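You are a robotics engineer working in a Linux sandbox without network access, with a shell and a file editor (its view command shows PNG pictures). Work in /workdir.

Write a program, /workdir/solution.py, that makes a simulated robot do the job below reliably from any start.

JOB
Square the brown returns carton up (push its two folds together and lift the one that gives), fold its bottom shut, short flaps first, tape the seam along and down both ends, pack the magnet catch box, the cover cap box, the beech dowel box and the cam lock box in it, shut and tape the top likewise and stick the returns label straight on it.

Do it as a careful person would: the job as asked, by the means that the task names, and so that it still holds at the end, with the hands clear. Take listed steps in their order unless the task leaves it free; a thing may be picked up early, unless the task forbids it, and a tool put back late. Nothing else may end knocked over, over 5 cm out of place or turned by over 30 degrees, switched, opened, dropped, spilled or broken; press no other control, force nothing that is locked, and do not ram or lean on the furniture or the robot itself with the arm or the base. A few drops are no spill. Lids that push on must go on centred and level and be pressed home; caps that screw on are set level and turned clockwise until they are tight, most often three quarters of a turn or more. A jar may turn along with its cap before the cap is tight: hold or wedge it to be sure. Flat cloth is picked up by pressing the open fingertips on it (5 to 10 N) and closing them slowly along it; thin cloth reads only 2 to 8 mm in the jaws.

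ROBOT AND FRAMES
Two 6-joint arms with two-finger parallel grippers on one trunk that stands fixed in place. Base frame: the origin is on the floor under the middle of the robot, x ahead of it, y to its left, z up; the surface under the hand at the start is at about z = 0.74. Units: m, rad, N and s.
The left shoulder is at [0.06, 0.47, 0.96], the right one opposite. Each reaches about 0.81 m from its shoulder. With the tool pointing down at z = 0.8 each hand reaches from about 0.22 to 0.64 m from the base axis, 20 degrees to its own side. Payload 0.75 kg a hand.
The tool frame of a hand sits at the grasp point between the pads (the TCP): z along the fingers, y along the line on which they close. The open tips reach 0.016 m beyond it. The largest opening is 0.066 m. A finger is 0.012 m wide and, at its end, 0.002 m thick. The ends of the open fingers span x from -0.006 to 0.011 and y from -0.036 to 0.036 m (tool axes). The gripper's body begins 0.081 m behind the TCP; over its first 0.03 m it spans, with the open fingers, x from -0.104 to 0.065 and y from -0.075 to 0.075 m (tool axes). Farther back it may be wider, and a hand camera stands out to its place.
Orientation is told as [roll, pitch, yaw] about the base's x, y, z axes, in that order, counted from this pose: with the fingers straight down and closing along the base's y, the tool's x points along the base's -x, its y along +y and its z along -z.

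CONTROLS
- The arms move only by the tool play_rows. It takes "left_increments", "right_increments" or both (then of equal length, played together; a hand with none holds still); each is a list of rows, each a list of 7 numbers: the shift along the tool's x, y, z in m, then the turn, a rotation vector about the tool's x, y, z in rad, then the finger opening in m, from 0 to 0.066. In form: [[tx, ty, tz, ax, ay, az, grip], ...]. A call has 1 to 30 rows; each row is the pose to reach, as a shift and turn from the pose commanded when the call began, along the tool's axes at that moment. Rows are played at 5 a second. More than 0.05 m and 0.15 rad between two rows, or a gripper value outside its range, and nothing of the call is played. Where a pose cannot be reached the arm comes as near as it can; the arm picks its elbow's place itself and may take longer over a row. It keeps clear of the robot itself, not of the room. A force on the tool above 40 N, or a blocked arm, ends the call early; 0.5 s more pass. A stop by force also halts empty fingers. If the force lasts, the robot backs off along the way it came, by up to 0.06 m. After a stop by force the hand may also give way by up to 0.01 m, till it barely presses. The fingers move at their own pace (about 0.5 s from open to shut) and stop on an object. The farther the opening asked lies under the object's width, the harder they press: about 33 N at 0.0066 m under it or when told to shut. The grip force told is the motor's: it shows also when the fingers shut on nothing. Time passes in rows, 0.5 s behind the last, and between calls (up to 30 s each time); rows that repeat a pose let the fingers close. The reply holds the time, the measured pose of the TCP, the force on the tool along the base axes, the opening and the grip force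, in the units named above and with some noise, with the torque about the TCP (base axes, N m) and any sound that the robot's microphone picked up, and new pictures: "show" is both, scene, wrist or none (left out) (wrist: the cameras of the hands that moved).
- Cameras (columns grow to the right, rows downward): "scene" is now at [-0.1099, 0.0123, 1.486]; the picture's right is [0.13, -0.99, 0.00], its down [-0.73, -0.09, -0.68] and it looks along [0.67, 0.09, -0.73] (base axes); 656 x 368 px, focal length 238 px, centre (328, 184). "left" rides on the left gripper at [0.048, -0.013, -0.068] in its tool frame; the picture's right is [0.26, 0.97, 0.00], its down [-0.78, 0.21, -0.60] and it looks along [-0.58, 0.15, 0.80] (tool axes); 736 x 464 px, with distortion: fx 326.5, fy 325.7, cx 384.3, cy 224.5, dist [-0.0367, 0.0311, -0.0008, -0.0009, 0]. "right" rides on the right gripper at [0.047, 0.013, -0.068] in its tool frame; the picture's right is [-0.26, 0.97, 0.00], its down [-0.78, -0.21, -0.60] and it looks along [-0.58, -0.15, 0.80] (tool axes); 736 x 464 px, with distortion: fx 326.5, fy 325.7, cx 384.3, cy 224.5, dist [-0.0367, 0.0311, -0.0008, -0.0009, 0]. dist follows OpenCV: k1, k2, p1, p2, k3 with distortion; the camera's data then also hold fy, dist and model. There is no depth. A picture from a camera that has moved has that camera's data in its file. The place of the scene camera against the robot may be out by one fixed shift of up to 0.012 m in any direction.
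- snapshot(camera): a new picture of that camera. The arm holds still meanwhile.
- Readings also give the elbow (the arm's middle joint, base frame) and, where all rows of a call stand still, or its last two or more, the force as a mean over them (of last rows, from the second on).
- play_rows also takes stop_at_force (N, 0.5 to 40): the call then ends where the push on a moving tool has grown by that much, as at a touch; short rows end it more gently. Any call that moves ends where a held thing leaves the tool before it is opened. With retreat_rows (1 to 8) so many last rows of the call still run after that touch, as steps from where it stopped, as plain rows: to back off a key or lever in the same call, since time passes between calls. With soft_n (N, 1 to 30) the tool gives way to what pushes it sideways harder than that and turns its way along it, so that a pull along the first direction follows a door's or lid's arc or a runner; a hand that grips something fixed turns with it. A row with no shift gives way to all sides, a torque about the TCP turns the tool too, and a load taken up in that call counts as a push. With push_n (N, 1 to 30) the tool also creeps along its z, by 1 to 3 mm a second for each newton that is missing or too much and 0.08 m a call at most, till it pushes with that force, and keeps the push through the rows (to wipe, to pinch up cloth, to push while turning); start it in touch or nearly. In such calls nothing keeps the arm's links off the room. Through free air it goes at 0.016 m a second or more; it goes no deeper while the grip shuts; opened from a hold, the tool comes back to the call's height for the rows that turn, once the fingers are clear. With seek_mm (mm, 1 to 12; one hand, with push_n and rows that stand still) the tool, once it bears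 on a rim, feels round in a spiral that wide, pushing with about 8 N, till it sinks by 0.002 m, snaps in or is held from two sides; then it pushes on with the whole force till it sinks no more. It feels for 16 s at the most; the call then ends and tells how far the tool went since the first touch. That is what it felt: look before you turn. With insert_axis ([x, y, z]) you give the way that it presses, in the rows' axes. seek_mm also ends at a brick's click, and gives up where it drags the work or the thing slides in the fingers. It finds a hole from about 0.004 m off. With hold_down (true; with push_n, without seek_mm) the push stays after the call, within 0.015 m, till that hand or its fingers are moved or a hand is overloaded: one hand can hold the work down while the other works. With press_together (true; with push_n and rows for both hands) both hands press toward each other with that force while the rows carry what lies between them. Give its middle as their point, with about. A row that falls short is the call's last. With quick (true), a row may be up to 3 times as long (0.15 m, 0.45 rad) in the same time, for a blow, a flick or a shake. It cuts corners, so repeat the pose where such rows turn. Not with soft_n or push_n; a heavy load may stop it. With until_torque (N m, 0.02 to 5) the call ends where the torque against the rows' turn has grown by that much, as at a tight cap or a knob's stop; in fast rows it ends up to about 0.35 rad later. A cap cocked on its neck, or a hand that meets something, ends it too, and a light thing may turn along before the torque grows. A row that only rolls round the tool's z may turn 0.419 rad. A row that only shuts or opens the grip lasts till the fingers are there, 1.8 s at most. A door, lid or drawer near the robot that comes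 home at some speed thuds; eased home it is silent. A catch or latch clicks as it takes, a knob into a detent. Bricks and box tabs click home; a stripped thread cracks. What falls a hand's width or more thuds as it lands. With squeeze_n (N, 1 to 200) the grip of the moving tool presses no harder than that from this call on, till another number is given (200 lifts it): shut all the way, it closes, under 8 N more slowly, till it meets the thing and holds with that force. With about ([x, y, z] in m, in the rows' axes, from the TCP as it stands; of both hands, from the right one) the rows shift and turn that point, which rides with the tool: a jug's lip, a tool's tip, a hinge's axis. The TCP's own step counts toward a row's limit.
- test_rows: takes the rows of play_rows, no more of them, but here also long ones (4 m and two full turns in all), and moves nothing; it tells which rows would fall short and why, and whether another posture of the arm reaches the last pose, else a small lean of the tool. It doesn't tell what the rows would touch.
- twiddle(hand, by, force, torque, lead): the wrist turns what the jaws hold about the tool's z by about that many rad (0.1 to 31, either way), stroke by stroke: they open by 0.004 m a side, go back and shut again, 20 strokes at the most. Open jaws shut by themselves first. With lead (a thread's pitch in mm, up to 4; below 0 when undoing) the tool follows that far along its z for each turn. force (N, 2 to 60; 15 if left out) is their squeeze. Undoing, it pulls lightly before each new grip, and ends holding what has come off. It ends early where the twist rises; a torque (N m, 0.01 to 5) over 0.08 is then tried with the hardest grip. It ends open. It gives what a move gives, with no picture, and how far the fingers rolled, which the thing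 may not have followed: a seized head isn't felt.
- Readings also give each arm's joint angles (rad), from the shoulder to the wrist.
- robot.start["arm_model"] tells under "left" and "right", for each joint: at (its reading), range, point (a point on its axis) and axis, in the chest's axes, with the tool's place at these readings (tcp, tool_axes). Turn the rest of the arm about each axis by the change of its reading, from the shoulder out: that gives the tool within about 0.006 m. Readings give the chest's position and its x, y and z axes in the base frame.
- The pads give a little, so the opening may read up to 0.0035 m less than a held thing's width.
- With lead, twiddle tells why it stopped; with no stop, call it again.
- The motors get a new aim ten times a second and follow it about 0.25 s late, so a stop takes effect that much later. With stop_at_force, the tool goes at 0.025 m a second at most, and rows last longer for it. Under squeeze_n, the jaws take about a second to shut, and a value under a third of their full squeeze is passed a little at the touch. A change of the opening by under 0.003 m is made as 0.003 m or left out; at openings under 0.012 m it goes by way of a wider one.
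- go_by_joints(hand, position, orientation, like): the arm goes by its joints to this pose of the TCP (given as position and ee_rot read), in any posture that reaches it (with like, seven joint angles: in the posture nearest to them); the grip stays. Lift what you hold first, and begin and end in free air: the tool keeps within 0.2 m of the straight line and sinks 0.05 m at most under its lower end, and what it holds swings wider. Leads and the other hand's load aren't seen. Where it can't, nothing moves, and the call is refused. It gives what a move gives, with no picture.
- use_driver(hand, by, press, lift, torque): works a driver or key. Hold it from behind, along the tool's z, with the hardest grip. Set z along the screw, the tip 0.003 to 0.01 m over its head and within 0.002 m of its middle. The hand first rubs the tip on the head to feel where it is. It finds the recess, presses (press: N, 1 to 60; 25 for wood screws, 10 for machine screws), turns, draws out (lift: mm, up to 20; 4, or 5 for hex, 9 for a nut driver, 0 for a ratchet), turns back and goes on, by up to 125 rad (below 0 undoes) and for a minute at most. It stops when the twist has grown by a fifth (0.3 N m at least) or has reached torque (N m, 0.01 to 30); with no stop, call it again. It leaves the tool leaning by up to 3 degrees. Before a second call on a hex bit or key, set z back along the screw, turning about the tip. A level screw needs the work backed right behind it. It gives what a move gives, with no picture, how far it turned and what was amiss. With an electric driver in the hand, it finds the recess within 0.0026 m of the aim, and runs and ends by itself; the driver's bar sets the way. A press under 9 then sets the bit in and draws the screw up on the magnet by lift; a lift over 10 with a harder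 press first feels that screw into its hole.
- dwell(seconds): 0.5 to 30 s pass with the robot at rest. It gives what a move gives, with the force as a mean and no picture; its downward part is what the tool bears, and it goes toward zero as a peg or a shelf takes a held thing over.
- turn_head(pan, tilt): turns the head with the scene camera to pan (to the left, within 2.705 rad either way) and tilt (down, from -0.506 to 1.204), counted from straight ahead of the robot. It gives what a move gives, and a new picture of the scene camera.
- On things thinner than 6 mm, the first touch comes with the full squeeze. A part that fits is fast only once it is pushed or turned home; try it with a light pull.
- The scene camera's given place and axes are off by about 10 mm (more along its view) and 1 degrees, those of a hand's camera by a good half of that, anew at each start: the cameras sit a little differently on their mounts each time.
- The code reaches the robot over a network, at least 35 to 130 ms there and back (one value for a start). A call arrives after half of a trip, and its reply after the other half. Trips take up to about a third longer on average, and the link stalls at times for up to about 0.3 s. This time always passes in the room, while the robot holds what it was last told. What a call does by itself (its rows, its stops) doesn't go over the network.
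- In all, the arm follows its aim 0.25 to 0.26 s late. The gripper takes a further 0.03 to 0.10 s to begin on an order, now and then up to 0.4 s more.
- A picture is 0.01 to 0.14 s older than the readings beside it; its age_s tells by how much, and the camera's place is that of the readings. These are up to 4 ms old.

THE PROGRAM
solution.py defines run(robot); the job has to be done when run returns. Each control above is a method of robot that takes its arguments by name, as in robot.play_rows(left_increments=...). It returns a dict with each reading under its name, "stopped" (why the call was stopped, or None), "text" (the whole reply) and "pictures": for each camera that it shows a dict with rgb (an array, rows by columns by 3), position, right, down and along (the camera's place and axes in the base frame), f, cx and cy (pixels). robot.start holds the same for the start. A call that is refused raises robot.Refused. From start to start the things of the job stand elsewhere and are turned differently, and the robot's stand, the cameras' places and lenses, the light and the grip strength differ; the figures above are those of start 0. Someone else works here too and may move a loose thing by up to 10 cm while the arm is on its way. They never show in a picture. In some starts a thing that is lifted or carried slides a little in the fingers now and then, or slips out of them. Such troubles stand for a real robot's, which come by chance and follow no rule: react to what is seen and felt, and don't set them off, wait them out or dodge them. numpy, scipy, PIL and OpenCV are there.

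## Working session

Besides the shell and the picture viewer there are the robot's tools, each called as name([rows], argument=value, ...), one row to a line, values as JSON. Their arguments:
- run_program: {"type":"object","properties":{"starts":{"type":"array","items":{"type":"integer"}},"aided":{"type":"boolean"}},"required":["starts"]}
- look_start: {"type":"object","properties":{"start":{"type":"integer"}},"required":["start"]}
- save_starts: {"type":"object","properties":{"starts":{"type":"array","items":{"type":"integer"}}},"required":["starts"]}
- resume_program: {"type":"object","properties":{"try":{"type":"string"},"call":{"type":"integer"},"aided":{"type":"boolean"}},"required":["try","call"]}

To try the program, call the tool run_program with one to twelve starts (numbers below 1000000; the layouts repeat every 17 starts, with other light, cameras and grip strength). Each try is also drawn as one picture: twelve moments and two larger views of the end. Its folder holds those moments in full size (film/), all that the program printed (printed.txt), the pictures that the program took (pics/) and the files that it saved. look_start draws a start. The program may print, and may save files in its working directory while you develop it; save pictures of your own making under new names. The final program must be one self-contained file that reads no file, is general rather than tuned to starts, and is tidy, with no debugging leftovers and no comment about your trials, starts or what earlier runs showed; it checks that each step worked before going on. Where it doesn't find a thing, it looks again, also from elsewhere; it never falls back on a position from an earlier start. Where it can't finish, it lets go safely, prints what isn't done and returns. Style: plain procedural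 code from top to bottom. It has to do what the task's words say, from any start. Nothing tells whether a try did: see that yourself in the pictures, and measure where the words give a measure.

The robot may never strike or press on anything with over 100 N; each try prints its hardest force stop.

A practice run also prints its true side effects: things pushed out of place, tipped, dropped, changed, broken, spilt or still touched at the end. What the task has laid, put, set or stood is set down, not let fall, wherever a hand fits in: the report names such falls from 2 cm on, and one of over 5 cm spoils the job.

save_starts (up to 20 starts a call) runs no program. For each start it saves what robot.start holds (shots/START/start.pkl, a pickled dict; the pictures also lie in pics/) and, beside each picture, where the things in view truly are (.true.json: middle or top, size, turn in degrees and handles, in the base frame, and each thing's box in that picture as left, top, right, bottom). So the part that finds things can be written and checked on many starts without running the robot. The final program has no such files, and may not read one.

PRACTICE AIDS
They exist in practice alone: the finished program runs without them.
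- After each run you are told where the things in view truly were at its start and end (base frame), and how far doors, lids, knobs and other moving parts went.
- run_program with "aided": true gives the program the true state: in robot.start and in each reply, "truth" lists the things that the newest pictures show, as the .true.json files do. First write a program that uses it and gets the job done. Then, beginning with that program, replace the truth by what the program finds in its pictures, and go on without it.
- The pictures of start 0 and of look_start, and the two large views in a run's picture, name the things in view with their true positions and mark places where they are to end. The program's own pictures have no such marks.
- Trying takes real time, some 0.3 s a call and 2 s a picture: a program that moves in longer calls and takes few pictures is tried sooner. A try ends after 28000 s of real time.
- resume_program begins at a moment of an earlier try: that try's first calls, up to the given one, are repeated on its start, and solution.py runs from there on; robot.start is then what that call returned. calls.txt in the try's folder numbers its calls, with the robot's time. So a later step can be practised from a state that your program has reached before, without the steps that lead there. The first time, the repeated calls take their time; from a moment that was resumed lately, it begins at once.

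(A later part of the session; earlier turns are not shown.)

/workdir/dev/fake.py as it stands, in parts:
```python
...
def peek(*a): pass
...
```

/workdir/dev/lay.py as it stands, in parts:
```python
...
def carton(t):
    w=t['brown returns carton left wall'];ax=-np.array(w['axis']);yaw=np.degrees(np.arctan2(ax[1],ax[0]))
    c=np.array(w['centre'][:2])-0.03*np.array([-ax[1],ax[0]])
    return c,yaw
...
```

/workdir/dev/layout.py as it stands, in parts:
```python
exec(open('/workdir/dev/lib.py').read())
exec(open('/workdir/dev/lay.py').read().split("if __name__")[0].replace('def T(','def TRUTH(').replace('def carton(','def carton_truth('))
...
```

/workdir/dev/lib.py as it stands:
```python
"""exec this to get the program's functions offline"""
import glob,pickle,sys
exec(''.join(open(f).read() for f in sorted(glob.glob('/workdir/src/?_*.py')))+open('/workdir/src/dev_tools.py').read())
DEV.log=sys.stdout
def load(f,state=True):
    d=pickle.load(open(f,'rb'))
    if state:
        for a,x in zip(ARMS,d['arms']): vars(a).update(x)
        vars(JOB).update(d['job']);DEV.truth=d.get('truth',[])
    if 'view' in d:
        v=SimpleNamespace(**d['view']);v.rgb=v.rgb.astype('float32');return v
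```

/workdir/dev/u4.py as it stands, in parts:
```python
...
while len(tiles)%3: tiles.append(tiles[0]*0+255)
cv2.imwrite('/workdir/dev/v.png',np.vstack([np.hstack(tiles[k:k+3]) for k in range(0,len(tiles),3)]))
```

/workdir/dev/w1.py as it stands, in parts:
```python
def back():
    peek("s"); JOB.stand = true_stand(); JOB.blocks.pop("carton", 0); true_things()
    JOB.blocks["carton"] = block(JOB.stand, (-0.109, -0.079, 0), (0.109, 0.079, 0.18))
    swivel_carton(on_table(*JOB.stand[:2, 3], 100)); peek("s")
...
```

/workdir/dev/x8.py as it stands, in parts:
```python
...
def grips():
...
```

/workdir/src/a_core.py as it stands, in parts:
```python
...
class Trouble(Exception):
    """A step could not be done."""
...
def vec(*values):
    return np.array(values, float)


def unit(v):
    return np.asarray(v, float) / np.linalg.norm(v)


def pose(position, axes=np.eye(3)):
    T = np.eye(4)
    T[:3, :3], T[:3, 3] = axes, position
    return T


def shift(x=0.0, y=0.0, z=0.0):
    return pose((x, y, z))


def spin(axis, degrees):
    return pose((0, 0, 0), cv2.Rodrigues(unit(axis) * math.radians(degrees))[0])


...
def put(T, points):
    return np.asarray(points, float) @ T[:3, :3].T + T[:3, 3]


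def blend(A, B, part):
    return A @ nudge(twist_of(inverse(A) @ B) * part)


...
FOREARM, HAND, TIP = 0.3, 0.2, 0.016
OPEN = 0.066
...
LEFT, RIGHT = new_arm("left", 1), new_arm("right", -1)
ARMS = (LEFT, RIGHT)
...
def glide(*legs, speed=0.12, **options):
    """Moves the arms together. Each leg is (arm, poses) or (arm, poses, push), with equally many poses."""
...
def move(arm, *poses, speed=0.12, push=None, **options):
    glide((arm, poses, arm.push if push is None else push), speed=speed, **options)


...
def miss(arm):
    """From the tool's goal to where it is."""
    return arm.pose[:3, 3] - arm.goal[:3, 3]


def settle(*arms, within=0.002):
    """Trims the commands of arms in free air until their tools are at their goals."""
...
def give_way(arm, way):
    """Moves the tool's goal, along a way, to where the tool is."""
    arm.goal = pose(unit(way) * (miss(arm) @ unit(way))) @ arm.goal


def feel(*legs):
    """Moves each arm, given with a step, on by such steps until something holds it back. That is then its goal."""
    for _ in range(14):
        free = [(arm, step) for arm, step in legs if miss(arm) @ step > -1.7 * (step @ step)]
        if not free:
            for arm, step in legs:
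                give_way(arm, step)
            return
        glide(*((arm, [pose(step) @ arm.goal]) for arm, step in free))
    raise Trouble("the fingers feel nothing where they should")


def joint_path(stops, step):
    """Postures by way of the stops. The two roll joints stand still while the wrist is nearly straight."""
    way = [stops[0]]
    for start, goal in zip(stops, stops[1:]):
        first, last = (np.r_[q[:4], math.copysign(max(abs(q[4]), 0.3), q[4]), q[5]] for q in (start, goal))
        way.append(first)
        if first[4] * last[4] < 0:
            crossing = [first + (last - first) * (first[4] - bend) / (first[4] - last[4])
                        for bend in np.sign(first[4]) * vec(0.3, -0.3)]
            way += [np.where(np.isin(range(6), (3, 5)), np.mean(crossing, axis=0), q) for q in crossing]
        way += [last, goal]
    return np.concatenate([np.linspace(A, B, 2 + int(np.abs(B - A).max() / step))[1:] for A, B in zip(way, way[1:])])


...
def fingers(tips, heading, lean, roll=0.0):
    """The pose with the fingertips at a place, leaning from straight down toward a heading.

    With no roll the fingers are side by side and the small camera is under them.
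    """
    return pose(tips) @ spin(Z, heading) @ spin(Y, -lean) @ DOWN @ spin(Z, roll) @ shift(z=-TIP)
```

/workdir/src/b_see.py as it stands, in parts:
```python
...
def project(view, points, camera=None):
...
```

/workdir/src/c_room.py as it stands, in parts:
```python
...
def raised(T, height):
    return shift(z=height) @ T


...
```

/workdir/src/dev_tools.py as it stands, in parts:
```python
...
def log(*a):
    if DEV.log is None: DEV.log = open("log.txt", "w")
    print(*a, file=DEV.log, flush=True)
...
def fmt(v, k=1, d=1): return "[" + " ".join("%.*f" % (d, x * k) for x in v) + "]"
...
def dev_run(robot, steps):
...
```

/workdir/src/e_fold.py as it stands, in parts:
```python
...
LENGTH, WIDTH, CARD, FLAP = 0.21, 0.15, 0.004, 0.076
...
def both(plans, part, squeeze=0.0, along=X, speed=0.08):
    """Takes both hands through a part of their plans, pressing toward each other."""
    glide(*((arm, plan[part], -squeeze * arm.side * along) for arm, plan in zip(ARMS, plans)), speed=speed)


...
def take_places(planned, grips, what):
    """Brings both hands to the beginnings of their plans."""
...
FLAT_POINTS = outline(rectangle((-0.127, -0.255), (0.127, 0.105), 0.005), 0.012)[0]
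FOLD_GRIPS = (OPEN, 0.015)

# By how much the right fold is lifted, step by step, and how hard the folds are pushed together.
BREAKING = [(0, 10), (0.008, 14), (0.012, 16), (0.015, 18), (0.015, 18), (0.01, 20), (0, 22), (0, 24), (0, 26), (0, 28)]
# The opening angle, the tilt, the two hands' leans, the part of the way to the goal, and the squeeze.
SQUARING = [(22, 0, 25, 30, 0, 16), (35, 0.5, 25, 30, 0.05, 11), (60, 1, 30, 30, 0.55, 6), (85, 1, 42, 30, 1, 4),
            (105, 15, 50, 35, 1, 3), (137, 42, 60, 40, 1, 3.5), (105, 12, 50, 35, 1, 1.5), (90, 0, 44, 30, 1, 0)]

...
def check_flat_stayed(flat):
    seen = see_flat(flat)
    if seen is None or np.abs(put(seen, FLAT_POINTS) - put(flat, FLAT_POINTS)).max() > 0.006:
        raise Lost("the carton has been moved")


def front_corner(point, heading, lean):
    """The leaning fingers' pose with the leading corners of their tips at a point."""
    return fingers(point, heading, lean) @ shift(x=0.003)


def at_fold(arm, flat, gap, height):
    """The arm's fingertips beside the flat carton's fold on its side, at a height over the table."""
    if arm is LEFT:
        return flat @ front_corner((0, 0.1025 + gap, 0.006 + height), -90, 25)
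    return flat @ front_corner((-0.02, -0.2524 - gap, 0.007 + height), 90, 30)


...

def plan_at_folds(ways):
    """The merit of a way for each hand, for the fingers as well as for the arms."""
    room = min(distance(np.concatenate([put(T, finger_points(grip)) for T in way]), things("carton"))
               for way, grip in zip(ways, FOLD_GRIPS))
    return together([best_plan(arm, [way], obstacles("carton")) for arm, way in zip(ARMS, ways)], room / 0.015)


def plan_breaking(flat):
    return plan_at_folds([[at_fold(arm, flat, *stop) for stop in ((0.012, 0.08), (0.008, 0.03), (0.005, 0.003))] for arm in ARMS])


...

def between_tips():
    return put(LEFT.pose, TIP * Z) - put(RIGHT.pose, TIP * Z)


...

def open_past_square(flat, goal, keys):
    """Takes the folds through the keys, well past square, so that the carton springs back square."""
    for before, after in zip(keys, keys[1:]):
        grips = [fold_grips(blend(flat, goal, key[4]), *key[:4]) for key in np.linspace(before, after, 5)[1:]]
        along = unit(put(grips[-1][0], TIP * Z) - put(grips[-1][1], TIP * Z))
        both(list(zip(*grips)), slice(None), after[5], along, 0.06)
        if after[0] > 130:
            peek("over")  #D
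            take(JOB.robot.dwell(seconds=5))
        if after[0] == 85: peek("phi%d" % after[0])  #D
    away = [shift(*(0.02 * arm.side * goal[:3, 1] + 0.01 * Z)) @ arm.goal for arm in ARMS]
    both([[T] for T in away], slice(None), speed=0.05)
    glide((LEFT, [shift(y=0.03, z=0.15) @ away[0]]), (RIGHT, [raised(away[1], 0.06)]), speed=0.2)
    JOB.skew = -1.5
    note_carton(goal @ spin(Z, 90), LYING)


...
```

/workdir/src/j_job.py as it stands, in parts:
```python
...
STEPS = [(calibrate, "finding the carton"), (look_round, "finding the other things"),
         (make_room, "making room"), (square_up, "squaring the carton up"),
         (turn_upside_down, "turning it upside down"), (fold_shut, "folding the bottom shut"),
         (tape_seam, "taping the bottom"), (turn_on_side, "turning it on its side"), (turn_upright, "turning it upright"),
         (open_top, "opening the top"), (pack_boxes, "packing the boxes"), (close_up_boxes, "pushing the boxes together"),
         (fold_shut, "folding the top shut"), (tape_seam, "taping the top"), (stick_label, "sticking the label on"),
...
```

```bash
cd /workdir && cp -r src src_bak_076 && python3 - <<'E'
import re
p='src/e_fold.py'; s=open(p).read()
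s=s.replace('''FOLD_GRIPS = (OPEN, 0.015)
''','''FOLD_GRIPS = (OPEN, 0.045)
''')
s=s.replace('''SQUARING = [(22, 0, 25, 30, 0, 16), (35, 0.5, 25, 30, 0.05, 11), (60, 1, 30, 30, 0.55, 6), (85, 1, 42, 30, 1, 4),
            (105, 15, 50, 35, 1, 3), (137, 42, 60, 40, 1, 3.5), (105, 12, 50, 35, 1, 1.5), (90, 0, 44, 30, 1, 0)]''',
'''SQUARING = [(22, 0, 25, 22, 0, 16), (35, 0.5, 25, 22, 0.05, 11), (60, 1, 30, 22, 0.55, 6), (85, 1, 42, 22, 1, 4),
            (105, 15, 50, 34, 1, 3), (137, 42, 60, 58, 1, 3.5), (105, 12, 50, 32, 1, 1.5), (90, 0, 44, 24, 1, 0)]''')
a=s.index('def at_fold'); b=s.index('def plan_at_folds')
s=s[:a]+'''def astride(point, lean):
    """The right hand's pose with its outer fingertip at a point, and the inner one over the carton."""
    return fingers(point, 90, lean, 90) @ shift(y=FOLD_GRIPS[1] / 2)


def at_fold(arm, flat, gap, height):
    """The arm's fingertips beside the flat carton's fold on its side, at a height over the table."""
    if arm is LEFT:
        return flat @ front_corner((0, 0.1025 + gap, 0.006 + height), -90, 25)
    return flat @ astride((0, -0.2524 - gap, 0.0025 + height), 22)


def fold_grips(flat, angle, tilt, left_lean, right_lean):
    """Both hands' poses at the folds, with the carton opened to an angle and tilted up on its lower right edge."""
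    edge = vec(0, -LENGTH / 2, CARD)
    left = edge + LENGTH * spin(X, tilt)[:3, 1] + 0.0035 * Z
    right = edge + put(spin(X, tilt - angle), (0, 0.0025 - WIDTH, -CARD)) + 0.006 * spin(X, min(tilt - angle, right_lean - 90))[:3, 1]
    return flat @ front_corner(left, -90, left_lean), flat @ astride(right, right_lean)


'''+s[b:]
s=s.replace("for stop in ((0.012, 0.08), (0.008, 0.03), (0.005, 0.003))]","for stop in ((0.014, 0.08), (0.011, 0.03), (0.009, 0.003))]")
a=s.index('def between_tips'); b=s.index('def open_past_square')
s=s[:a]+'''def between_tips(poses):
    """From the right hand's outer fingertip to the left hand's fingertips."""
    return put(poses[0], TIP * Z) - put(poses[1], (0, -FOLD_GRIPS[1] / 2, TIP))


def break_open(flat):
    """Pushes the flat carton's two folds together and lifts the right one, until it gives. Gives the carton's pose.

    The left fingertips stand on the table; the right fold rests on the sloping pad of the outer finger.
    """
    plans, inward = take_places(plan_breaking(flat), FOLD_GRIPS, "get at the carton's folds"), flat[:3, 1]
    check_flat_stayed(flat)
    both(plans, slice(1, None), speed=0.06)
    settle(LEFT, RIGHT)
    feel((LEFT, -0.0015 * Z), (RIGHT, -0.0015 * Z))
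    log("   TOUCH", fmt([(arm.goal - at_fold(arm, flat, 0, 0))[2, 3] for arm in ARMS], 1000))  #D
    glide((LEFT, [LEFT.goal] * 2, -4 * Z), (RIGHT, [raised(RIGHT.goal, 0.0015)] * 2))
    feel((RIGHT, 0.003 * inward))
    span = np.linalg.norm(between_tips((LEFT.pose, RIGHT.pose)))
    log("   SPAN %.1f" % (1000 * span), fmt(miss(LEFT), 1000), fmt(miss(RIGHT), 1000)); peek("c", RIGHT)  #D
    for lift, squeeze in BREAKING:
        along = unit(between_tips((LEFT.pose, RIGHT.pose)))
        give_way(RIGHT, along)
        lifted = pose(lift * unit(Z - along * along[2])) @ RIGHT.goal
        glide((LEFT, [LEFT.goal] * 3, -4 * Z - squeeze * along),
              (RIGHT, [blend(RIGHT.goal, lifted, part) for part in (0.33, 0.67, 1)], squeeze * along))
        across = between_tips((LEFT.pose, RIGHT.pose))
        shrunk, height = span - np.linalg.norm(across), -across[2]
        log("   B", squeeze, "h %.0f" % (1000 * height), "shrunk %.1f" % (1000 * shrunk), fmt(miss(LEFT), 1000), fmt(miss(RIGHT), 1000), "F", fmt(LEFT.force, 1, 0), fmt(RIGHT.force, 1, 0), "w%.1f" % (1000 * RIGHT.width)); peek("b")  #D
        if shrunk > 0.015 and height < 0.03:
            raise Trouble("the fingers slip off the carton's folds")
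        if shrunk > 0.009 and height > 0.04:
            return flat @ shift(y=(LEFT.pose - at_fold(LEFT, flat, 0, 0))[:3, 3] @ inward)
    raise Trouble("the carton does not open")


'''+s[b:]
s=s.replace('''        along = unit(put(grips[-1][0], TIP * Z) - put(grips[-1][1], TIP * Z))
        both(list(zip(*grips)), slice(None), after[5], along, 0.06)
''','''        both(list(zip(*grips)), slice(None), after[5], unit(between_tips(grips[-1])), 0.06)
        log("   A", after[0], fmt(miss(LEFT), 1000), fmt(miss(RIGHT), 1000), "F", fmt(LEFT.force, 1, 0), fmt(RIGHT.force, 1, 0), "w%.1f" % (1000 * RIGHT.width)); peek("phi%d" % after[0])  #D
''')
s=s.replace('''            peek("over")  #D
''','').replace('''        if after[0] == 85: peek("phi%d" % after[0])  #D
''','')
open(p,'w').write(s)
E
cat dev/build.py; python3 dev/build.py -r runs/076_start0/ck_square_up.pkl -l square_up
```

```text
"""build.py exp.py [-r ck.pkl] [-f first] [-l last]: dev build;  build.py --final: the clean program"""
import argparse,glob,pickle,base64,zlib,re
a=argparse.ArgumentParser();a.add_argument('exp',nargs='?');a.add_argument('-r');a.add_argument('-f');a.add_argument('-l');a.add_argument('-c',type=int);a.add_argument('--final',action='store_true');a.add_argument('-o',default='/workdir/solution.py')
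a=a.parse_args()
parts=[f for f in sorted(glob.glob('/workdir/src/?_*.py'))]
s=''.join(open(f).read() for f in parts)
if a.final:
    s=''.join(l for l in s.splitlines(True) if not l.rstrip().endswith('#D'))
    s=re.sub(r'\n{4,}','\n\n\n',s).rstrip()+'\n'
else:
    ck=''
    if a.r:
        d=pickle.load(open(a.r,'rb'));d.pop('view',0);d.pop('pic',0);d.setdefault('calls',a.c);d.setdefault('name','');b=pickle.dumps(d);ck=base64.b64encode(zlib.compress(b)).decode();print('resume',a.r.split('/')[-2],'call',pickle.loads(b)['calls'])
    s+=open('/workdir/src/dev_tools.py').read()+'RESUME, FIRST, LAST = %r, %r, %r\n'%(ck,a.f,a.l)
    s+=open(a.exp).read() if a.exp else 'def run(robot): dev_run(robot, [s for s, _ in STEPS])\n'
compile(s,'solution.py','exec');open(a.o,'w').write(s)
resume 076_start0 call 71
```

resume_program(try="076_start0", call=71, aided=true)

```text
start 0: the program ran to its end; ended at 250 s after 123 calls; force stops 0; side effects: returns left is still touched; returns right is still touched; picture: runs/077_start0/film.png
truly, at the start (base frame, m): brown returns carton middle [0.39, -0.04, 0.742], turned -88.0 degrees; magnet catch box middle [0.322, 0.259, 0.767], turned -33.0 degrees; brown returns carton inside top [0.346, -0.042, 0.818], turned -88.0 degrees; cover cap box middle [0.409, 0.203, 0.767], turned -33.0 degrees; beech dowel box middle [0.374, 0.34, 0.767], turned -33.0 degrees; cam lock box middle [0.461, 0.284, 0.767], turned -33.0 degrees; returns label middle [0.514, -0.385, 0.815], turned -90.0 degrees; brown returns carton front bottom flap middle [0.301, -0.044, 0.742], turned to 0.0 degrees (shut 90.0, open 0.0); brown returns carton left bottom flap middle [0.304, -0.013, 0.748], turned to 0.0 degrees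 (shut 90.0, open 0.0); brown returns carton back bottom flap middle [0.307, -0.193, 0.751], turned to 0.0 degrees (shut 90.0, open 0.0); brown returns carton left wall middle [0.389, -0.01, 0.748], turned to 2.0 degrees (shut 90.0, open 0.0); brown returns carton back wall middle [0.396, -0.19, 0.751], turned to 178.0 degrees (shut 90.0, open 0.0); brown returns carton front top flap middle [0.479, -0.037, 0.742], turned to 0.0 degrees (shut 90.0, open 0.0); brown returns carton left top flap middle [0.474, -0.007, 0.748], turned to 0.0 degrees (shut 90.0, open 0.0); brown returns carton back top flap middle [0.484, -0.187, 0.751], turned to 0.0 degrees (shut 90.0, open 0.0); returns board middle [0.392, 0.272, 0.744], turned -33.0 degrees
truly, at the end (base frame, m): brown returns carton middle [0.381, -0.03, 0.809], turned -81.0 degrees; magnet catch box middle [0.322, 0.259, 0.767], turned -33.0 degrees; brown returns carton inside top [0.333, 0.008, 0.873], turned -81.0 degrees; cover cap box middle [0.409, 0.203, 0.767], turned -33.0 degrees; beech dowel box middle [0.374, 0.34, 0.767], turned -33.0 degrees; cam lock box middle [0.461, 0.284, 0.767], turned -33.0 degrees; returns label middle [0.514, -0.385, 0.815], turned -90.0 degrees; brown returns carton back wall middle [0.4, -0.146, 0.903], turned to 178.0 degrees (shut 90.0, open 0.0); brown returns carton left wall middle [0.377, -0.002, 0.797], turned to 2.0 degrees (shut 90.0, open 0.0); brown returns carton back top flap middle [0.488, -0.134, 0.9], turned to 0.4 degrees (shut 90.0, open 0.0); brown returns carton back bottom flap middle [0.312, -0.158, 0.905], turned to 0.4 degrees (shut 90.0, open 0.0); brown returns carton left bottom flap middle [0.293, -0.013, 0.799], turned to 0.2 degrees (shut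 90.0, open 0.0); brown returns carton left top flap middle [0.461, 0.009, 0.794], turned to 0.1 degrees (shut 90.0, open 0.0); brown returns carton front bottom flap middle [0.293, -0.042, 0.812], turned to 0.0 degrees (shut 90.0, open 0.0); brown returns carton front top flap middle [0.469, -0.018, 0.806], turned to 0.3 degrees (shut 90.0, open 0.0); returns board middle [0.392, 0.272, 0.744], turned -33.0 degrees
truly, parts that move: brown returns carton front bottom flap turns from 90 (shut) to 0 (open) degrees: 0 at the start, 0 to 0 on the way, 0 at the end; brown returns carton left bottom flap turns from 90 (shut) to 0 (open) degrees: 0 at the start, 0 to 0.2 on the way, 0.2 at the end; brown returns carton back bottom flap turns from 90 (shut) to 0 (open) degrees: 0 at the start, 0 to 0.4 on the way, 0.4 at the end; brown returns carton left wall turns from 90 (shut) to 0 (open) degrees: 2 at the start, 2 to 2 on the way, 2 at the end; brown returns carton back wall turns from 90 (shut) to 0 (open) degrees: 178 at the start, 178 to 178 on the way, 178 at the end; brown returns carton front top flap turns from 90 (shut) to 0 (open) degrees: 0 at the start, 0 to 0.4 on the way, 0.3 at the end; brown returns carton left top flap turns from 90 (shut) to 0 (open) degrees: 0 at the start, 0 to 0.1 on the way, 0.1 at the end; brown returns carton back top flap turns from 90 (shut) to 0 (open) degrees: 0 at the start, 0 to 0.4 on the way, 0.4 at the end
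FAILED <run_path>.Trouble: stopped in row 8 (left hand): the arm was blocked (hand on something outside); the commanded pose is now the measured one
```

```bash
cd /workdir && grep -v "^    [0-9]* [lr] p" runs/077_start0/log.txt | cut -c1-170
```

```text
== square_up call 71 t=0 real 0
  v001s_square_up t=0 K[0.393 -0.115 0.746] x[-0.04 1.00 0.00] z[1.00 0.04 -0.00] phi=2.0 
flat score 0.73
   sight 187 0.07
    flat [0.384 -0.040] 2.3 misfit 1.1 ERR [-6.2 0.5]
   PLACE open the carton 0.25 (0.370 -0.054 98)
   places get at the carton's folds 0.22
  v002s_square_up t=136 K[0.393 -0.115 0.746] x[-0.04 1.00 -0.00] z[1.00 0.04 0.00] phi=2.0 
   sight 187 0.08
    flat [0.384 -0.039] 2.3 misfit 1.1 ERR [-6.3 0.8]
   TOUCH [1.4 -1.1]
   SPAN 358.6 [0.3 1.4 -0.8] [2.1 0.1 -0.8]
  v003r_c t=149 
   B 10 h -3 shrunk 0.9 [-0.2 1.5 -0.8] [0.1 0.9 -0.5] F [-3 12 -0] [5 -7 -6] w46.2
  v004s_b t=151 K[0.392 -0.106 0.746] x[-0.03 1.00 -0.00] z[1.00 0.03 0.00] phi=2.0 
   B 14 h -2 shrunk 13.0 [-2.3 -7.5 6.2] [-1.8 2.9 -0.7] F [1 7 2] [2 -11 -6] w46.4
  v005s_b t=152 K[0.391 -0.103 0.751] x[-0.03 1.00 -0.02] z[1.00 0.03 0.00] phi=2.0 
   B 16 h 11 shrunk 32.3 [-5.9 -13.9 8.7] [-2.1 12.8 3.1] F [-1 3 -1] [-1 -3 -5] w45.4
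  v006s_b t=153 K[0.389 -0.089 0.759] x[-0.04 1.00 -0.07] z[1.00 0.04 -0.00] phi=2.0 
   TROUBLE the fingers slip off the carton's folds
  v007s_square_up t=165 K[0.388 -0.084 0.746] x[-0.04 1.00 0.00] z[1.00 0.04 -0.00] phi=2.0 
flat score 0.74
   sight 186 0.08
    flat [0.379 -0.009] 2.7 misfit 0.8 ERR [-6.3 0.9]
   PLACE open the carton 0.15 (0.383 -0.065 98)
   places get at the carton's folds 0.21
  v008s_square_up t=174 K[0.388 -0.084 0.746] x[-0.04 1.00 -0.00] z[1.00 0.04 -0.00] phi=2.0 
   sight 186 0.09
    flat [0.379 -0.009] 2.7 misfit 0.4 ERR [-6.5 0.9]
   TOUCH [-0.2 -1.2]
   SPAN 357.2 [1.5 1.4 0.2] [1.9 0.1 -1.6]
  v009r_c t=188 
   B 10 h -2 shrunk 0.9 [-0.6 0.8 0.6] [0.5 0.3 -0.1] F [1 10 -0] [6 -8 -6] w46.6
  v010s_b t=189 K[0.388 -0.074 0.747] x[-0.04 1.00 0.01] z[1.00 0.04 0.00] phi=2.0 
   B 14 h 5 shrunk 0.8 [-1.0 0.4 0.6] [-1.4 -0.5 -0.8] F [-1 14 -3] [5 -12 -6] w46.8
  v011s_b t=191 K[0.387 -0.075 0.751] x[-0.03 1.00 -0.02] z[1.00 0.03 0.00] phi=2.0 
   B 16 h 16 shrunk 1.3 [-1.1 -0.8 1.1] [-1.6 -0.6 -1.5] F [-1 16 -1] [1 -17 -6] w47.5
  v012s_b t=192 K[0.387 -0.076 0.757] x[-0.03 1.00 -0.05] z[1.00 0.03 0.00] phi=2.0 
   B 18 h 33 shrunk 1.6 [-0.0 -1.0 1.4] [2.2 0.6 0.7] F [0 20 -3] [2 -20 -4] w47.9
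  v013s_b t=193 K[0.390 -0.075 0.766] x[-0.04 0.99 -0.09] z[1.00 0.04 0.01] phi=2.0 
   B 18 h 46 shrunk 2.1 [1.2 -1.3 2.3] [-0.2 0.3 -0.1] F [-3 21 -4] [-1 -19 -3] w47.3
  v014s_b t=194 K[0.389 -0.074 0.773] x[-0.03 0.99 -0.13] z[1.00 0.04 0.01] phi=2.0 
   B 20 h 56 shrunk 5.4 [0.5 -2.2 2.4] [-0.4 2.6 0.6] F [-2 21 -5] [-0 -20 -2] w47.7
  v015s_b t=196 K[0.389 -0.075 0.781] x[-0.03 0.98 -0.17] z[1.00 0.04 0.01] phi=2.0 
   B 22 h 54 shrunk 4.7 [0.5 -2.7 3.1] [0.2 -1.2 -1.1] F [-4 25 -6] [-6 -27 4] w48.3
  v016s_b t=197 K[0.389 -0.075 0.781] x[-0.04 0.98 -0.17] z[1.00 0.04 0.00] phi=2.0 
   B 24 h 53 shrunk 6.6 [1.4 -3.7 4.6] [0.9 0.4 -0.7] F [-3 24 -7] [2 -23 3] w48.3
  v017s_b t=199 K[0.389 -0.076 0.782] x[-0.04 0.98 -0.17] z[1.00 0.04 0.00] phi=2.0 
   B 26 h 52 shrunk 7.3 [1.8 -4.4 4.9] [0.9 -0.0 -0.6] F [-0 26 -8] [0 -29 6] w48.7
  v018s_b t=200 K[0.390 -0.076 0.783] x[-0.03 0.98 -0.17] z[1.00 0.04 0.01] phi=2.0 
   B 28 h 52 shrunk 6.6 [2.5 -3.7 4.9] [1.3 -0.0 -0.6] F [-4 28 -8] [-0 -29 5] w48.5
  v019s_b t=201 K[0.390 -0.076 0.783] x[-0.03 0.98 -0.17] z[1.00 0.04 0.01] phi=2.0 
   TROUBLE the carton does not open
    !! stopped in row 3 (left hand): the arm was blocked (hand on something outside); the commanded pose is now the measured one stopped in row 3 (left hand): the arm was
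  v020s_square_up t=212 K[0.380 -0.077 0.746] x[-0.04 1.00 0.00] z[1.00 0.04 -0.00] phi=2.0 
flat score 0.75
   sight 186 0.09
    flat [0.371 -0.001] 2.8 misfit 0.7 ERR [-5.9 0.8]
   PLACE open the carton 0.15 (0.381 -0.062 98)
   places get at the carton's folds 0.21
  v021s_square_up t=221 K[0.381 -0.077 0.746] x[-0.04 1.00 -0.00] z[1.00 0.04 -0.00] phi=2.0 
   sight 186 0.11
    flat [0.371 -0.001] 2.7 misfit 0.6 ERR [-6.1 0.9]
   TOUCH [0.2 -1.3]
   SPAN 357.8 [1.3 0.4 -0.2] [2.2 0.1 -1.3]
  v022r_c t=234 
   B 10 h -3 shrunk 1.0 [-0.2 -0.2 0.4] [-0.1 0.3 -0.2] F [1 10 -1] [7 -7 -6] w46.6
  v023s_b t=235 K[0.380 -0.068 0.747] x[-0.04 1.00 0.01] z[1.00 0.04 0.00] phi=2.0 
   B 14 h 4 shrunk 1.1 [0.2 -0.9 0.7] [0.2 -0.4 -0.7] F [1 14 -2] [6 -12 -5] w47.3
  v024s_b t=236 K[0.380 -0.069 0.751] x[-0.04 1.00 -0.01] z[1.00 0.04 0.01] phi=2.0 
   B 16 h 16 shrunk 1.3 [-0.5 -1.4 0.6] [-1.0 -0.2 -1.3] F [-1 16 -3] [1 -14 -6] w47.3
  v025s_b t=237 K[0.380 -0.069 0.757] x[-0.04 1.00 -0.04] z[1.00 0.04 0.01] phi=2.0 
   B 18 h 31 shrunk 1.3 [0.3 -1.6 1.4] [0.6 -0.0 -0.9] F [-1 16 -4] [-1 -18 -4] w47.3
  v026s_b t=239 K[0.381 -0.069 0.765] x[-0.04 1.00 -0.09] z[1.00 0.05 0.01] phi=2.0 
   B 18 h 46 shrunk 0.8 [-0.5 -1.5 1.3] [-0.3 0.1 -1.0] F [-1 18 -4] [-1 -18 -4] w47.3
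  v027s_b t=240 K[0.380 -0.068 0.772] x[-0.04 0.99 -0.13] z[1.00 0.04 0.00] phi=2.0 
   B 20 h 55 shrunk 5.3 [-0.8 -3.4 2.1] [-1.2 2.2 -0.6] F [-1 18 -6] [-1 -19 -3] w47.3
  v028s_b t=241 K[0.380 -0.069 0.781] x[-0.04 0.98 -0.17] z[1.00 0.04 0.00] phi=2.0 
   B 22 h 54 shrunk 14.0 [-0.1 -6.7 4.6] [-1.3 5.0 1.0] F [-1 18 -8] [-7 -21 5] w47.3
  v029s_b t=242 K[0.379 -0.070 0.788] x[-0.04 0.98 -0.20] z[1.00 0.04 0.01] phi=2.0 
   A 35 [3.3 -0.9 3.5] [2.2 -1.8 0.0] F [-5 16 -4] [-0 -14 -3] w46.6
  v030s_phi35 t=244 K[0.383 -0.070 0.798] x[-0.04 0.97 -0.25] z[1.00 0.05 0.01] phi=2.0 
   A 60 [4.6 6.1 -1.2] [5.3 -7.4 4.0] F [-4 17 -2] [-1 -14 3] w46.8
  v031s_phi60 t=246 K[0.392 -0.083 0.829] x[-0.08 0.90 -0.43] z[1.00 0.09 0.01] phi=2.0 
   A 85 [7.7 11.4 -1.1] [12.0 -8.8 11.0] F [-0 22 6] [-2 -19 14] w47.9
  v032s_phi85 t=248 K[0.399 -0.087 0.856] x[-0.10 0.80 -0.59] z[0.99 0.13 0.01] phi=2.0 
    !! stopped in row 8 (left hand): the arm was blocked (hand on something outside); the commanded pose is now the measured one stopped in row 8 (left hand): the arm was
   TROUBLE stopped in row 8 (left hand): the arm was blocked (hand on something outside); the commanded pose is now the measured one
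FAILED <run_path>.Trouble: stopped in row 8 (left hand): the arm was blocked (hand on something outside); the commanded pose is now the measured one ['line 2334, in persi
```

```bash
cd /workdir && python3 - <<'E'
exec(open('/workdir/dev/lib.py').read())
v=load('runs/077_start0/v009r_c.pkl')
T=RIGHT.pose
p=project(v,put(T,(0,-0.0225,TIP))).astype(int);print(p)
im=v.rgb.astype('uint8')
crop=cv2.resize(im[p[1]-50:p[1]+50,p[0]-60:p[0]+60],None,fx=4.64,fy=4.64,interpolation=cv2.INTER_CUBIC)
cv2.imwrite('dev/v.png',np.hstack([im,crop[:464]])[...,::-1])
E
```

```text
[307 216]
```

View /workdir/dev/v.png

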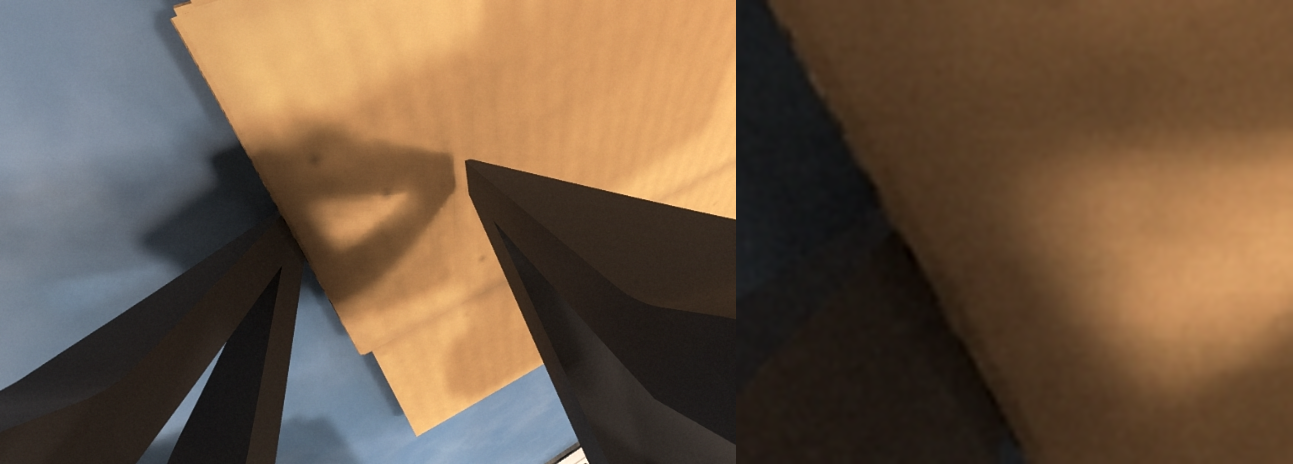

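```bash
cd /workdir && python3 - <<'E'
p='src/e_fold.py'; s=open(p).read()
s=s.replace("(0, 0.1025 + gap, 0.006 + height), -90, 25)","(0, LENGTH / 2 + gap, 0.006 + height), -90, 23)").replace("(0, -0.2524 - gap, 0.0025 + height)","(0, -LENGTH / 2 - WIDTH - gap, 0.0025 + height)")
s=s.replace("((0.014, 0.08), (0.011, 0.03), (0.009, 0.003))","((0.012, 0.08), (0.009, 0.03), (0.006, 0.003))")
s=s.replace('''    right = edge + put(spin(X, tilt - angle), (0, 0.0025 - WIDTH, -CARD)) + 0.006 * spin(X, min(tilt - angle, right_lean - 90))[:3, 1]
''','''    right = edge - WIDTH * spin(X, tilt - angle)[:3, 1] + 0.0015 * Z
''')
s=s.replace('''    feel((RIGHT, 0.003 * inward))
    span =''','''    feel((RIGHT, 0.003 * inward))
    log("   LOW %.1f" % (1000 * np.linalg.norm(between_tips((LEFT.pose, RIGHT.pose)))), fmt(miss(LEFT), 1000), fmt(miss(RIGHT), 1000))  #D
    move(RIGHT, pose(-0.005 * inward) @ RIGHT.goal, pose(0.0065 * Z - 0.005 * inward) @ RIGHT.goal)
    settle(RIGHT, within=0.0007)
    log("   UP", fmt(miss(RIGHT), 1000))  #D
    feel((RIGHT, 0.002 * inward))
    span =''')
open(p,'w').write(s)
E
cat > dev/b1.py <<'E'
def persist(step): return step()
def run(robot): dev_run(robot, [s for s, _ in STEPS])
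E
python3 dev/build.py dev/b1.py -r runs/076_start0/ck_square_up.pkl -l square_up
```

```text
resume 076_start0 call 71
```

resume_program(try="076_start0", call=71, aided=true)

```text
start 0: the program ran to its end; ended at 159 s after 33 calls; force stops 0; side effects: none; picture: runs/078_start0/film.png
truly, at the start (base frame, m): brown returns carton middle [0.39, -0.04, 0.742], turned -88.0 degrees; magnet catch box middle [0.322, 0.259, 0.767], turned -33.0 degrees; brown returns carton inside top [0.346, -0.042, 0.818], turned -88.0 degrees; cover cap box middle [0.409, 0.203, 0.767], turned -33.0 degrees; beech dowel box middle [0.374, 0.34, 0.767], turned -33.0 degrees; cam lock box middle [0.461, 0.284, 0.767], turned -33.0 degrees; returns label middle [0.514, -0.385, 0.815], turned -90.0 degrees; brown returns carton front bottom flap middle [0.301, -0.044, 0.742], turned to 0.0 degrees (shut 90.0, open 0.0); brown returns carton left bottom flap middle [0.304, -0.013, 0.748], turned to 0.0 degrees (shut 90.0, open 0.0); brown returns carton back bottom flap middle [0.307, -0.193, 0.751], turned to 0.0 degrees (shut 90.0, open 0.0); brown returns carton left wall middle [0.389, -0.01, 0.748], turned to 2.0 degrees (shut 90.0, open 0.0); brown returns carton back wall middle [0.396, -0.19, 0.751], turned to 178.0 degrees (shut 90.0, open 0.0); brown returns carton front top flap middle [0.479, -0.037, 0.742], turned to 0.0 degrees (shut 90.0, open 0.0); brown returns carton left top flap middle [0.474, -0.007, 0.748], turned to 0.0 degrees (shut 90.0, open 0.0); brown returns carton back top flap middle [0.484, -0.187, 0.751], turned to 0.0 degrees (shut 90.0, open 0.0); returns board middle [0.392, 0.272, 0.744], turned -33.0 degrees
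truly, at the end (base frame, m): brown returns carton middle [0.386, -0.02, 0.742], turned -88.0 degrees; magnet catch box middle [0.322, 0.259, 0.767], turned -33.0 degrees; brown returns carton inside top [0.342, -0.021, 0.818], turned -88.0 degrees; cover cap box middle [0.409, 0.203, 0.767], turned -33.0 degrees; beech dowel box middle [0.374, 0.34, 0.767], turned -33.0 degrees; cam lock box middle [0.461, 0.284, 0.767], turned -33.0 degrees; returns label middle [0.514, -0.385, 0.815], turned -90.0 degrees; brown returns carton left wall middle [0.385, 0.01, 0.748], turned to 2.0 degrees (shut 90.0, open 0.0); brown returns carton back wall middle [0.391, -0.17, 0.751], turned to 178.0 degrees (shut 90.0, open 0.0); brown returns carton left bottom flap middle [0.301, 0.008, 0.748], turned to 0.0 degrees (shut 90.0, open 0.0); brown returns carton left top flap middle [0.47, 0.013, 0.748], turned to 0.0 degrees (shut 90.0, open 0.0); brown returns carton front bottom flap middle [0.298, -0.023, 0.742], turned to 0.0 degrees (shut 90.0, open 0.0); brown returns carton back top flap middle [0.48, -0.167, 0.751], turned to 0.0 degrees (shut 90.0, open 0.0); brown returns carton back bottom flap middle [0.302, -0.173, 0.751], turned to 0.0 degrees (shut 90.0, open 0.0); brown returns carton front top flap middle [0.475, -0.017, 0.742], turned to 0.1 degrees (shut 90.0, open 0.0); label feeder middle [0.54, -0.385, 0.777], turned -90.0 degrees
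truly, parts that move: brown returns carton front bottom flap turns from 90 (shut) to 0 (open) degrees: 0 at the start, 0 to 0 on the way, 0 at the end; brown returns carton left bottom flap turns from 90 (shut) to 0 (open) degrees: 0 at the start, 0 to 0 on the way, 0 at the end; brown returns carton back bottom flap turns from 90 (shut) to 0 (open) degrees: 0 at the start, 0 to 0 on the way, 0 at the end; brown returns carton left wall turns from 90 (shut) to 0 (open) degrees: 2 at the start, 2 to 2 on the way, 2 at the end; brown returns carton back wall turns from 90 (shut) to 0 (open) degrees: 178 at the start, 178 to 178 on the way, 178 at the end; brown returns carton front top flap turns from 90 (shut) to 0 (open) degrees: 0 at the start, 0 to 0.1 on the way, 0.1 at the end; brown returns carton left top flap turns from 90 (shut) to 0 (open) degrees: 0 at the start, 0 to 0 on the way, 0 at the end; brown returns carton back top flap turns from 90 (shut) to 0 (open) degrees: 0 at the start, 0 to 0 on the way, 0 at the end
FAILED <run_path>.Trouble: the fingers slip off the carton's folds
```

```bash
cd /workdir && grep -v "^    [0-9]* [lr] p" runs/078_start0/log.txt | cut -c1-150 | tail -n +9
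```

```text
   sight 187 0.08
    flat [0.384 -0.039] 2.3 misfit 1.0 ERR [-6.4 0.8]
   TOUCH [2.8 -1.0]
   LOW 355.8 [-0.3 0.9 0.0] [2.4 0.1 -0.8]
   UP [0.4 -0.2 0.5]
   SPAN 356.0 [-0.2 0.7 0.5] [3.9 0.2 0.7]
  v003r_c t=157 
   B 10 h -0 shrunk 4.7 [-1.8 -3.1 2.7] [1.8 1.0 0.6] F [1 6 1] [8 -6 -4] w46.2
  v004s_b t=158 K[0.392 -0.103 0.746] x[-0.04 1.00 -0.00] z[1.00 0.04 0.00] phi=2.0 
   B 14 h 7 shrunk 26.1 [-7.7 -12.7 5.9] [-5.8 11.6 3.0] F [-1 2 -3] [-2 -2 -6] w44.9
  v005s_b t=159 K[0.389 -0.095 0.746] x[-0.03 1.00 -0.00] z[1.00 0.03 -0.00] phi=2.0 
FAILED <run_path>.Trouble: the fingers slip off the carton's folds ['line 2437, in dev_run', 'line 2472, in persist', 'line 2253, in square_up', 'line
```

```bash
cd /workdir && grep -E "^    [0-9]* l p|TOUCH|s_square" runs/078_start0/log.txt | cut -c1-130; echo; grep -E "^    [0-9]* l p|TOUCH|s_square" runs/077_start0/log.txt | cut -c1-130 | head -32
```

```text
  v001s_square_up t=0 K[0.393 -0.115 0.746] x[-0.04 1.00 0.00] z[1.00 0.04 -0.00] phi=2.0 
    73 l p[0.378 0.081 0.826] e[-0.5 1.2 0.9] r[0.1 0.1 0.0] f[-5 7 2] w65.9 q[0.8 0.5 1.7 0.4 0.6 -1.1]
  v002s_square_up t=136 K[0.393 -0.115 0.746] x[-0.04 1.00 -0.00] z[1.00 0.04 0.00] phi=2.0 
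    76 l p[0.380 0.074 0.749] e[0.6 -0.1 1.6] r[0.2 -0.1 -0.2] f[-5 6 3] w65.9 q[0.8 0.7 1.7 0.5 0.5 -1.2]
    77 l p[0.380 0.072 0.749] e[0.7 -1.8 2.3] r[-0.1 -0.3 -0.2] f[-3 5 4] w65.9 q[0.8 0.7 1.7 0.6 0.5 -1.2]
    78 l p[0.380 0.072 0.748] e[0.9 -2.2 3.2] r[-0.3 -0.5 -0.2] f[-2 4 4] w65.9 q[0.8 0.7 1.7 0.6 0.5 -1.2]
   TOUCH [2.8 -1.0]
    82 l p[0.379 0.073 0.747] e[-0.2 -0.8 -0.4] r[0.1 -0.2 -0.3] f[5 -4 -3] w65.9 q[0.8 0.7 1.7 0.6 0.5 -1.2]
    101 l p[0.377 0.071 0.750] e[-1.8 -3.1 2.7] r[-0.2 -0.5 -1.0] f[1 6 1] w65.9 q[0.8 0.7 1.7 0.6 0.5 -1.2]
    103 l p[0.371 0.061 0.754] e[-7.7 -12.7 5.9] r[-0.8 -0.6 -1.4] f[-1 2 -3] w65.9 q[0.8 0.7 1.7 0.6 0.5 -1.2]

  v001s_square_up t=0 K[0.393 -0.115 0.746] x[-0.04 1.00 0.00] z[1.00 0.04 -0.00] phi=2.0 
    73 l p[0.379 0.081 0.825] e[-0.3 1.1 0.6] r[0.1 0.0 -0.0] f[-5 7 2] w65.9 q[0.8 0.5 1.7 0.5 0.6 -1.1]
  v002s_square_up t=136 K[0.393 -0.115 0.746] x[-0.04 1.00 -0.00] z[1.00 0.04 0.00] phi=2.0 
    76 l p[0.380 0.074 0.749] e[0.4 -0.2 1.4] r[-0.0 -0.2 -0.2] f[-5 6 3] w65.9 q[0.8 0.7 1.7 0.6 0.5 -1.3]
    77 l p[0.380 0.074 0.748] e[1.0 -0.9 1.5] r[-0.2 -0.2 -0.1] f[-3 4 4] w65.9 q[0.8 0.7 1.7 0.6 0.5 -1.3]
    78 l p[0.380 0.073 0.747] e[0.6 -1.1 2.1] r[-0.1 -0.3 -0.2] f[-3 5 4] w65.9 q[0.8 0.7 1.7 0.6 0.5 -1.3]
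    79 l p[0.380 0.073 0.746] e[1.1 -1.7 2.8] r[-0.2 -0.3 -0.2] f[-4 4 3] w65.9 q[0.8 0.7 1.7 0.7 0.5 -1.3]
   TOUCH [1.4 -1.1]
    82 l p[0.379 0.074 0.745] e[0.0 -0.4 -0.7] r[0.2 0.1 -0.0] f[5 -4 -4] w65.9 q[0.8 0.7 1.7 0.6 0.5 -1.3]
    92 l p[0.379 0.076 0.745] e[-0.2 1.5 -0.8] r[0.6 0.0 -0.2] f[-3 12 -0] w65.9 q[0.8 0.7 1.7 0.6 0.5 -1.3]
    94 l p[0.377 0.067 0.752] e[-2.3 -7.5 6.2] r[-0.5 -0.9 -1.2] f[1 7 2] w65.9 q[0.8 0.7 1.7 0.6 0.5 -1.3]
    96 l p[0.373 0.060 0.755] e[-5.9 -13.9 8.7] r[-1.0 -0.8 -1.1] f[-1 3 -1] w65.9 q[0.8 0.6 1.7 0.7 0.5 -1.3]
    98 l p[0.374 0.063 0.790] e[1.2 -6.0 7.1] r[-0.7 -0.7 -0.4] f[6 -6 -5] w65.9 q[0.8 0.6 1.7 0.6 0.5 -1.2]
    99 l p[0.371 0.073 0.847] e[-1.3 -4.5 5.8] r[-0.7 -0.5 -0.5] f[0 0 -6] w65.9 q[0.8 0.4 1.7 0.5 0.6 -1.1]
    102 l p[0.271 0.419 1.060] e[0.5 -0.3 -0.4] r[-0.9 -0.2 -0.5] f[5 -1 3] w65.9 q[0.1 -0.7 2.2 0.1 1.3 -0.2]
  v007s_square_up t=165 K[0.388 -0.084 0.746] x[-0.04 1.00 0.00] z[1.00 0.04 -0.00] phi=2.0 
    107 l p[0.373 0.111 0.827] e[-0.2 0.3 2.0] r[-0.2 -0.2 -0.1] f[-6 6 2] w65.9 q[0.7 0.4 1.9 0.6 0.6 -1.2]
  v008s_square_up t=174 K[0.388 -0.084 0.746] x[-0.04 1.00 -0.00] z[1.00 0.04 -0.00] phi=2.0 
    110 l p[0.373 0.106 0.749] e[-0.4 0.4 1.2] r[-0.1 -0.1 -0.3] f[-5 5 4] w65.9 q[0.7 0.6 1.9 0.7 0.4 -1.4]
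    111 l p[0.373 0.105 0.747] e[-0.2 -0.1 1.1] r[-0.1 -0.2 -0.4] f[-6 5 4] w65.9 q[0.7 0.6 1.9 0.7 0.4 -1.4]
    112 l p[0.374 0.105 0.746] e[0.2 -0.5 1.4] r[-0.2 -0.2 -0.3] f[-6 5 4] w65.9 q[0.7 0.6 1.8 0.7 0.4 -1.4]
    113 l p[0.374 0.105 0.745] e[0.3 -0.7 1.8] r[-0.3 -0.2 -0.3] f[-7 6 5] w65.9 q[0.7 0.6 1.8 0.7 0.4 -1.4]
    114 l p[0.374 0.104 0.744] e[0.2 -0.9 2.7] r[-0.3 -0.2 -0.4] f[-6 9 8] w65.9 q[0.7 0.6 1.8 0.7 0.4 -1.4]
   TOUCH [-0.2 -1.2]
    116 l p[0.374 0.105 0.745] e[0.5 -0.6 -0.0] r[-0.1 0.0 -0.0] f[4 -2 -2] w65.9 q[0.7 0.6 1.8 0.7 0.4 -1.4]
    127 l p[0.373 0.106 0.745] e[-0.6 0.8 0.6] r[0.2 0.1 -0.3] f[1 10 -0] w65.9 q[0.7 0.6 1.8 0.7 0.4 -1.4]
    129 l p[0.372 0.106 0.745] e[-1.0 0.4 0.6] r[0.3 -0.1 -0.7] f[-1 14 -3] w65.9 q[0.7 0.6 1.8 0.7 0.4 -1.4]
    131 l p[0.372 0.105 0.746] e[-1.1 -0.8 1.1] r[0.2 -0.1 -0.6] f[-1 16 -1] w65.9 q[0.7 0.6 1.8 0.7 0.4 -1.4]
    133 l p[0.373 0.105 0.746] e[-0.0 -1.0 1.4] r[0.3 -0.1 -0.2] f[0 20 -3] w65.9 q[0.7 0.6 1.8 0.7 0.4 -1.4]
    135 l p[0.375 0.104 0.747] e[1.2 -1.3 2.3] r[0.3 -0.5 -0.4] f[-3 21 -4] w65.9 q[0.7 0.6 1.8 0.7 0.4 -1.4]
    137 l p[0.374 0.103 0.747] e[0.5 -2.2 2.4] r[0.4 -0.5 -0.5] f[-2 21 -5] w65.9 q[0.7 0.6 1.8 0.7 0.4 -1.4]
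    139 l p[0.374 0.103 0.748] e[0.5 -2.7 3.1] r[0.1 -0.2 -0.4] f[-4 25 -6] w65.9 q[0.7 0.6 1.8 0.7 0.4 -1.4]
```

```bash
cd /workdir && python3 - <<'E'
p='src/a_core.py'; s=open(p).read()
a=s.index('def feel'); b=s.index('def joint_path')
s=s[:a]+'''def feel(*legs):
    """Moves each arm, given with a step, on by such steps until something holds it back. That is then its goal.

    Friction alone may keep an arm two steps behind, but does not make the force grow.
    """
    free, least = legs, {arm.name: math.inf for arm, _ in legs}
    for _ in range(16):
        glide(*((arm, [pose(step) @ arm.goal]) for arm, step in free))
        still_free = []
        for arm, step in free:
            behind, force = -miss(arm) @ step / (step @ step), -arm.force @ unit(step)
            least[arm.name] = min(least[arm.name], force)
            if behind < 1.2 or (behind < 3.2 and force < least[arm.name] + 4.5):
                still_free.append((arm, step))
        free = still_free
        if not free:
            for arm, step in legs:
                give_way(arm, step)
            return
    raise Trouble("the fingers feel nothing where they should")


'''+s[b:]
open(p,'w').write(s)
p='src/e_fold.py'; s=open(p).read()
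s=s.replace("glide((LEFT, [LEFT.goal] * 2, -4 * Z), (RIGHT, [raised(RIGHT.goal, 0.0015)] * 2))","glide((LEFT, [LEFT.goal] * 2, -5 * Z), (RIGHT, [raised(RIGHT.goal, 0.0015)] * 2))").replace("-4 * Z - squeeze * along","-6 * Z - squeeze * along")
open(p,'w').write(s)
E
python3 dev/build.py dev/b1.py -r runs/076_start0/ck_square_up.pkl -l square_up
```

```text
resume 076_start0 call 71
```

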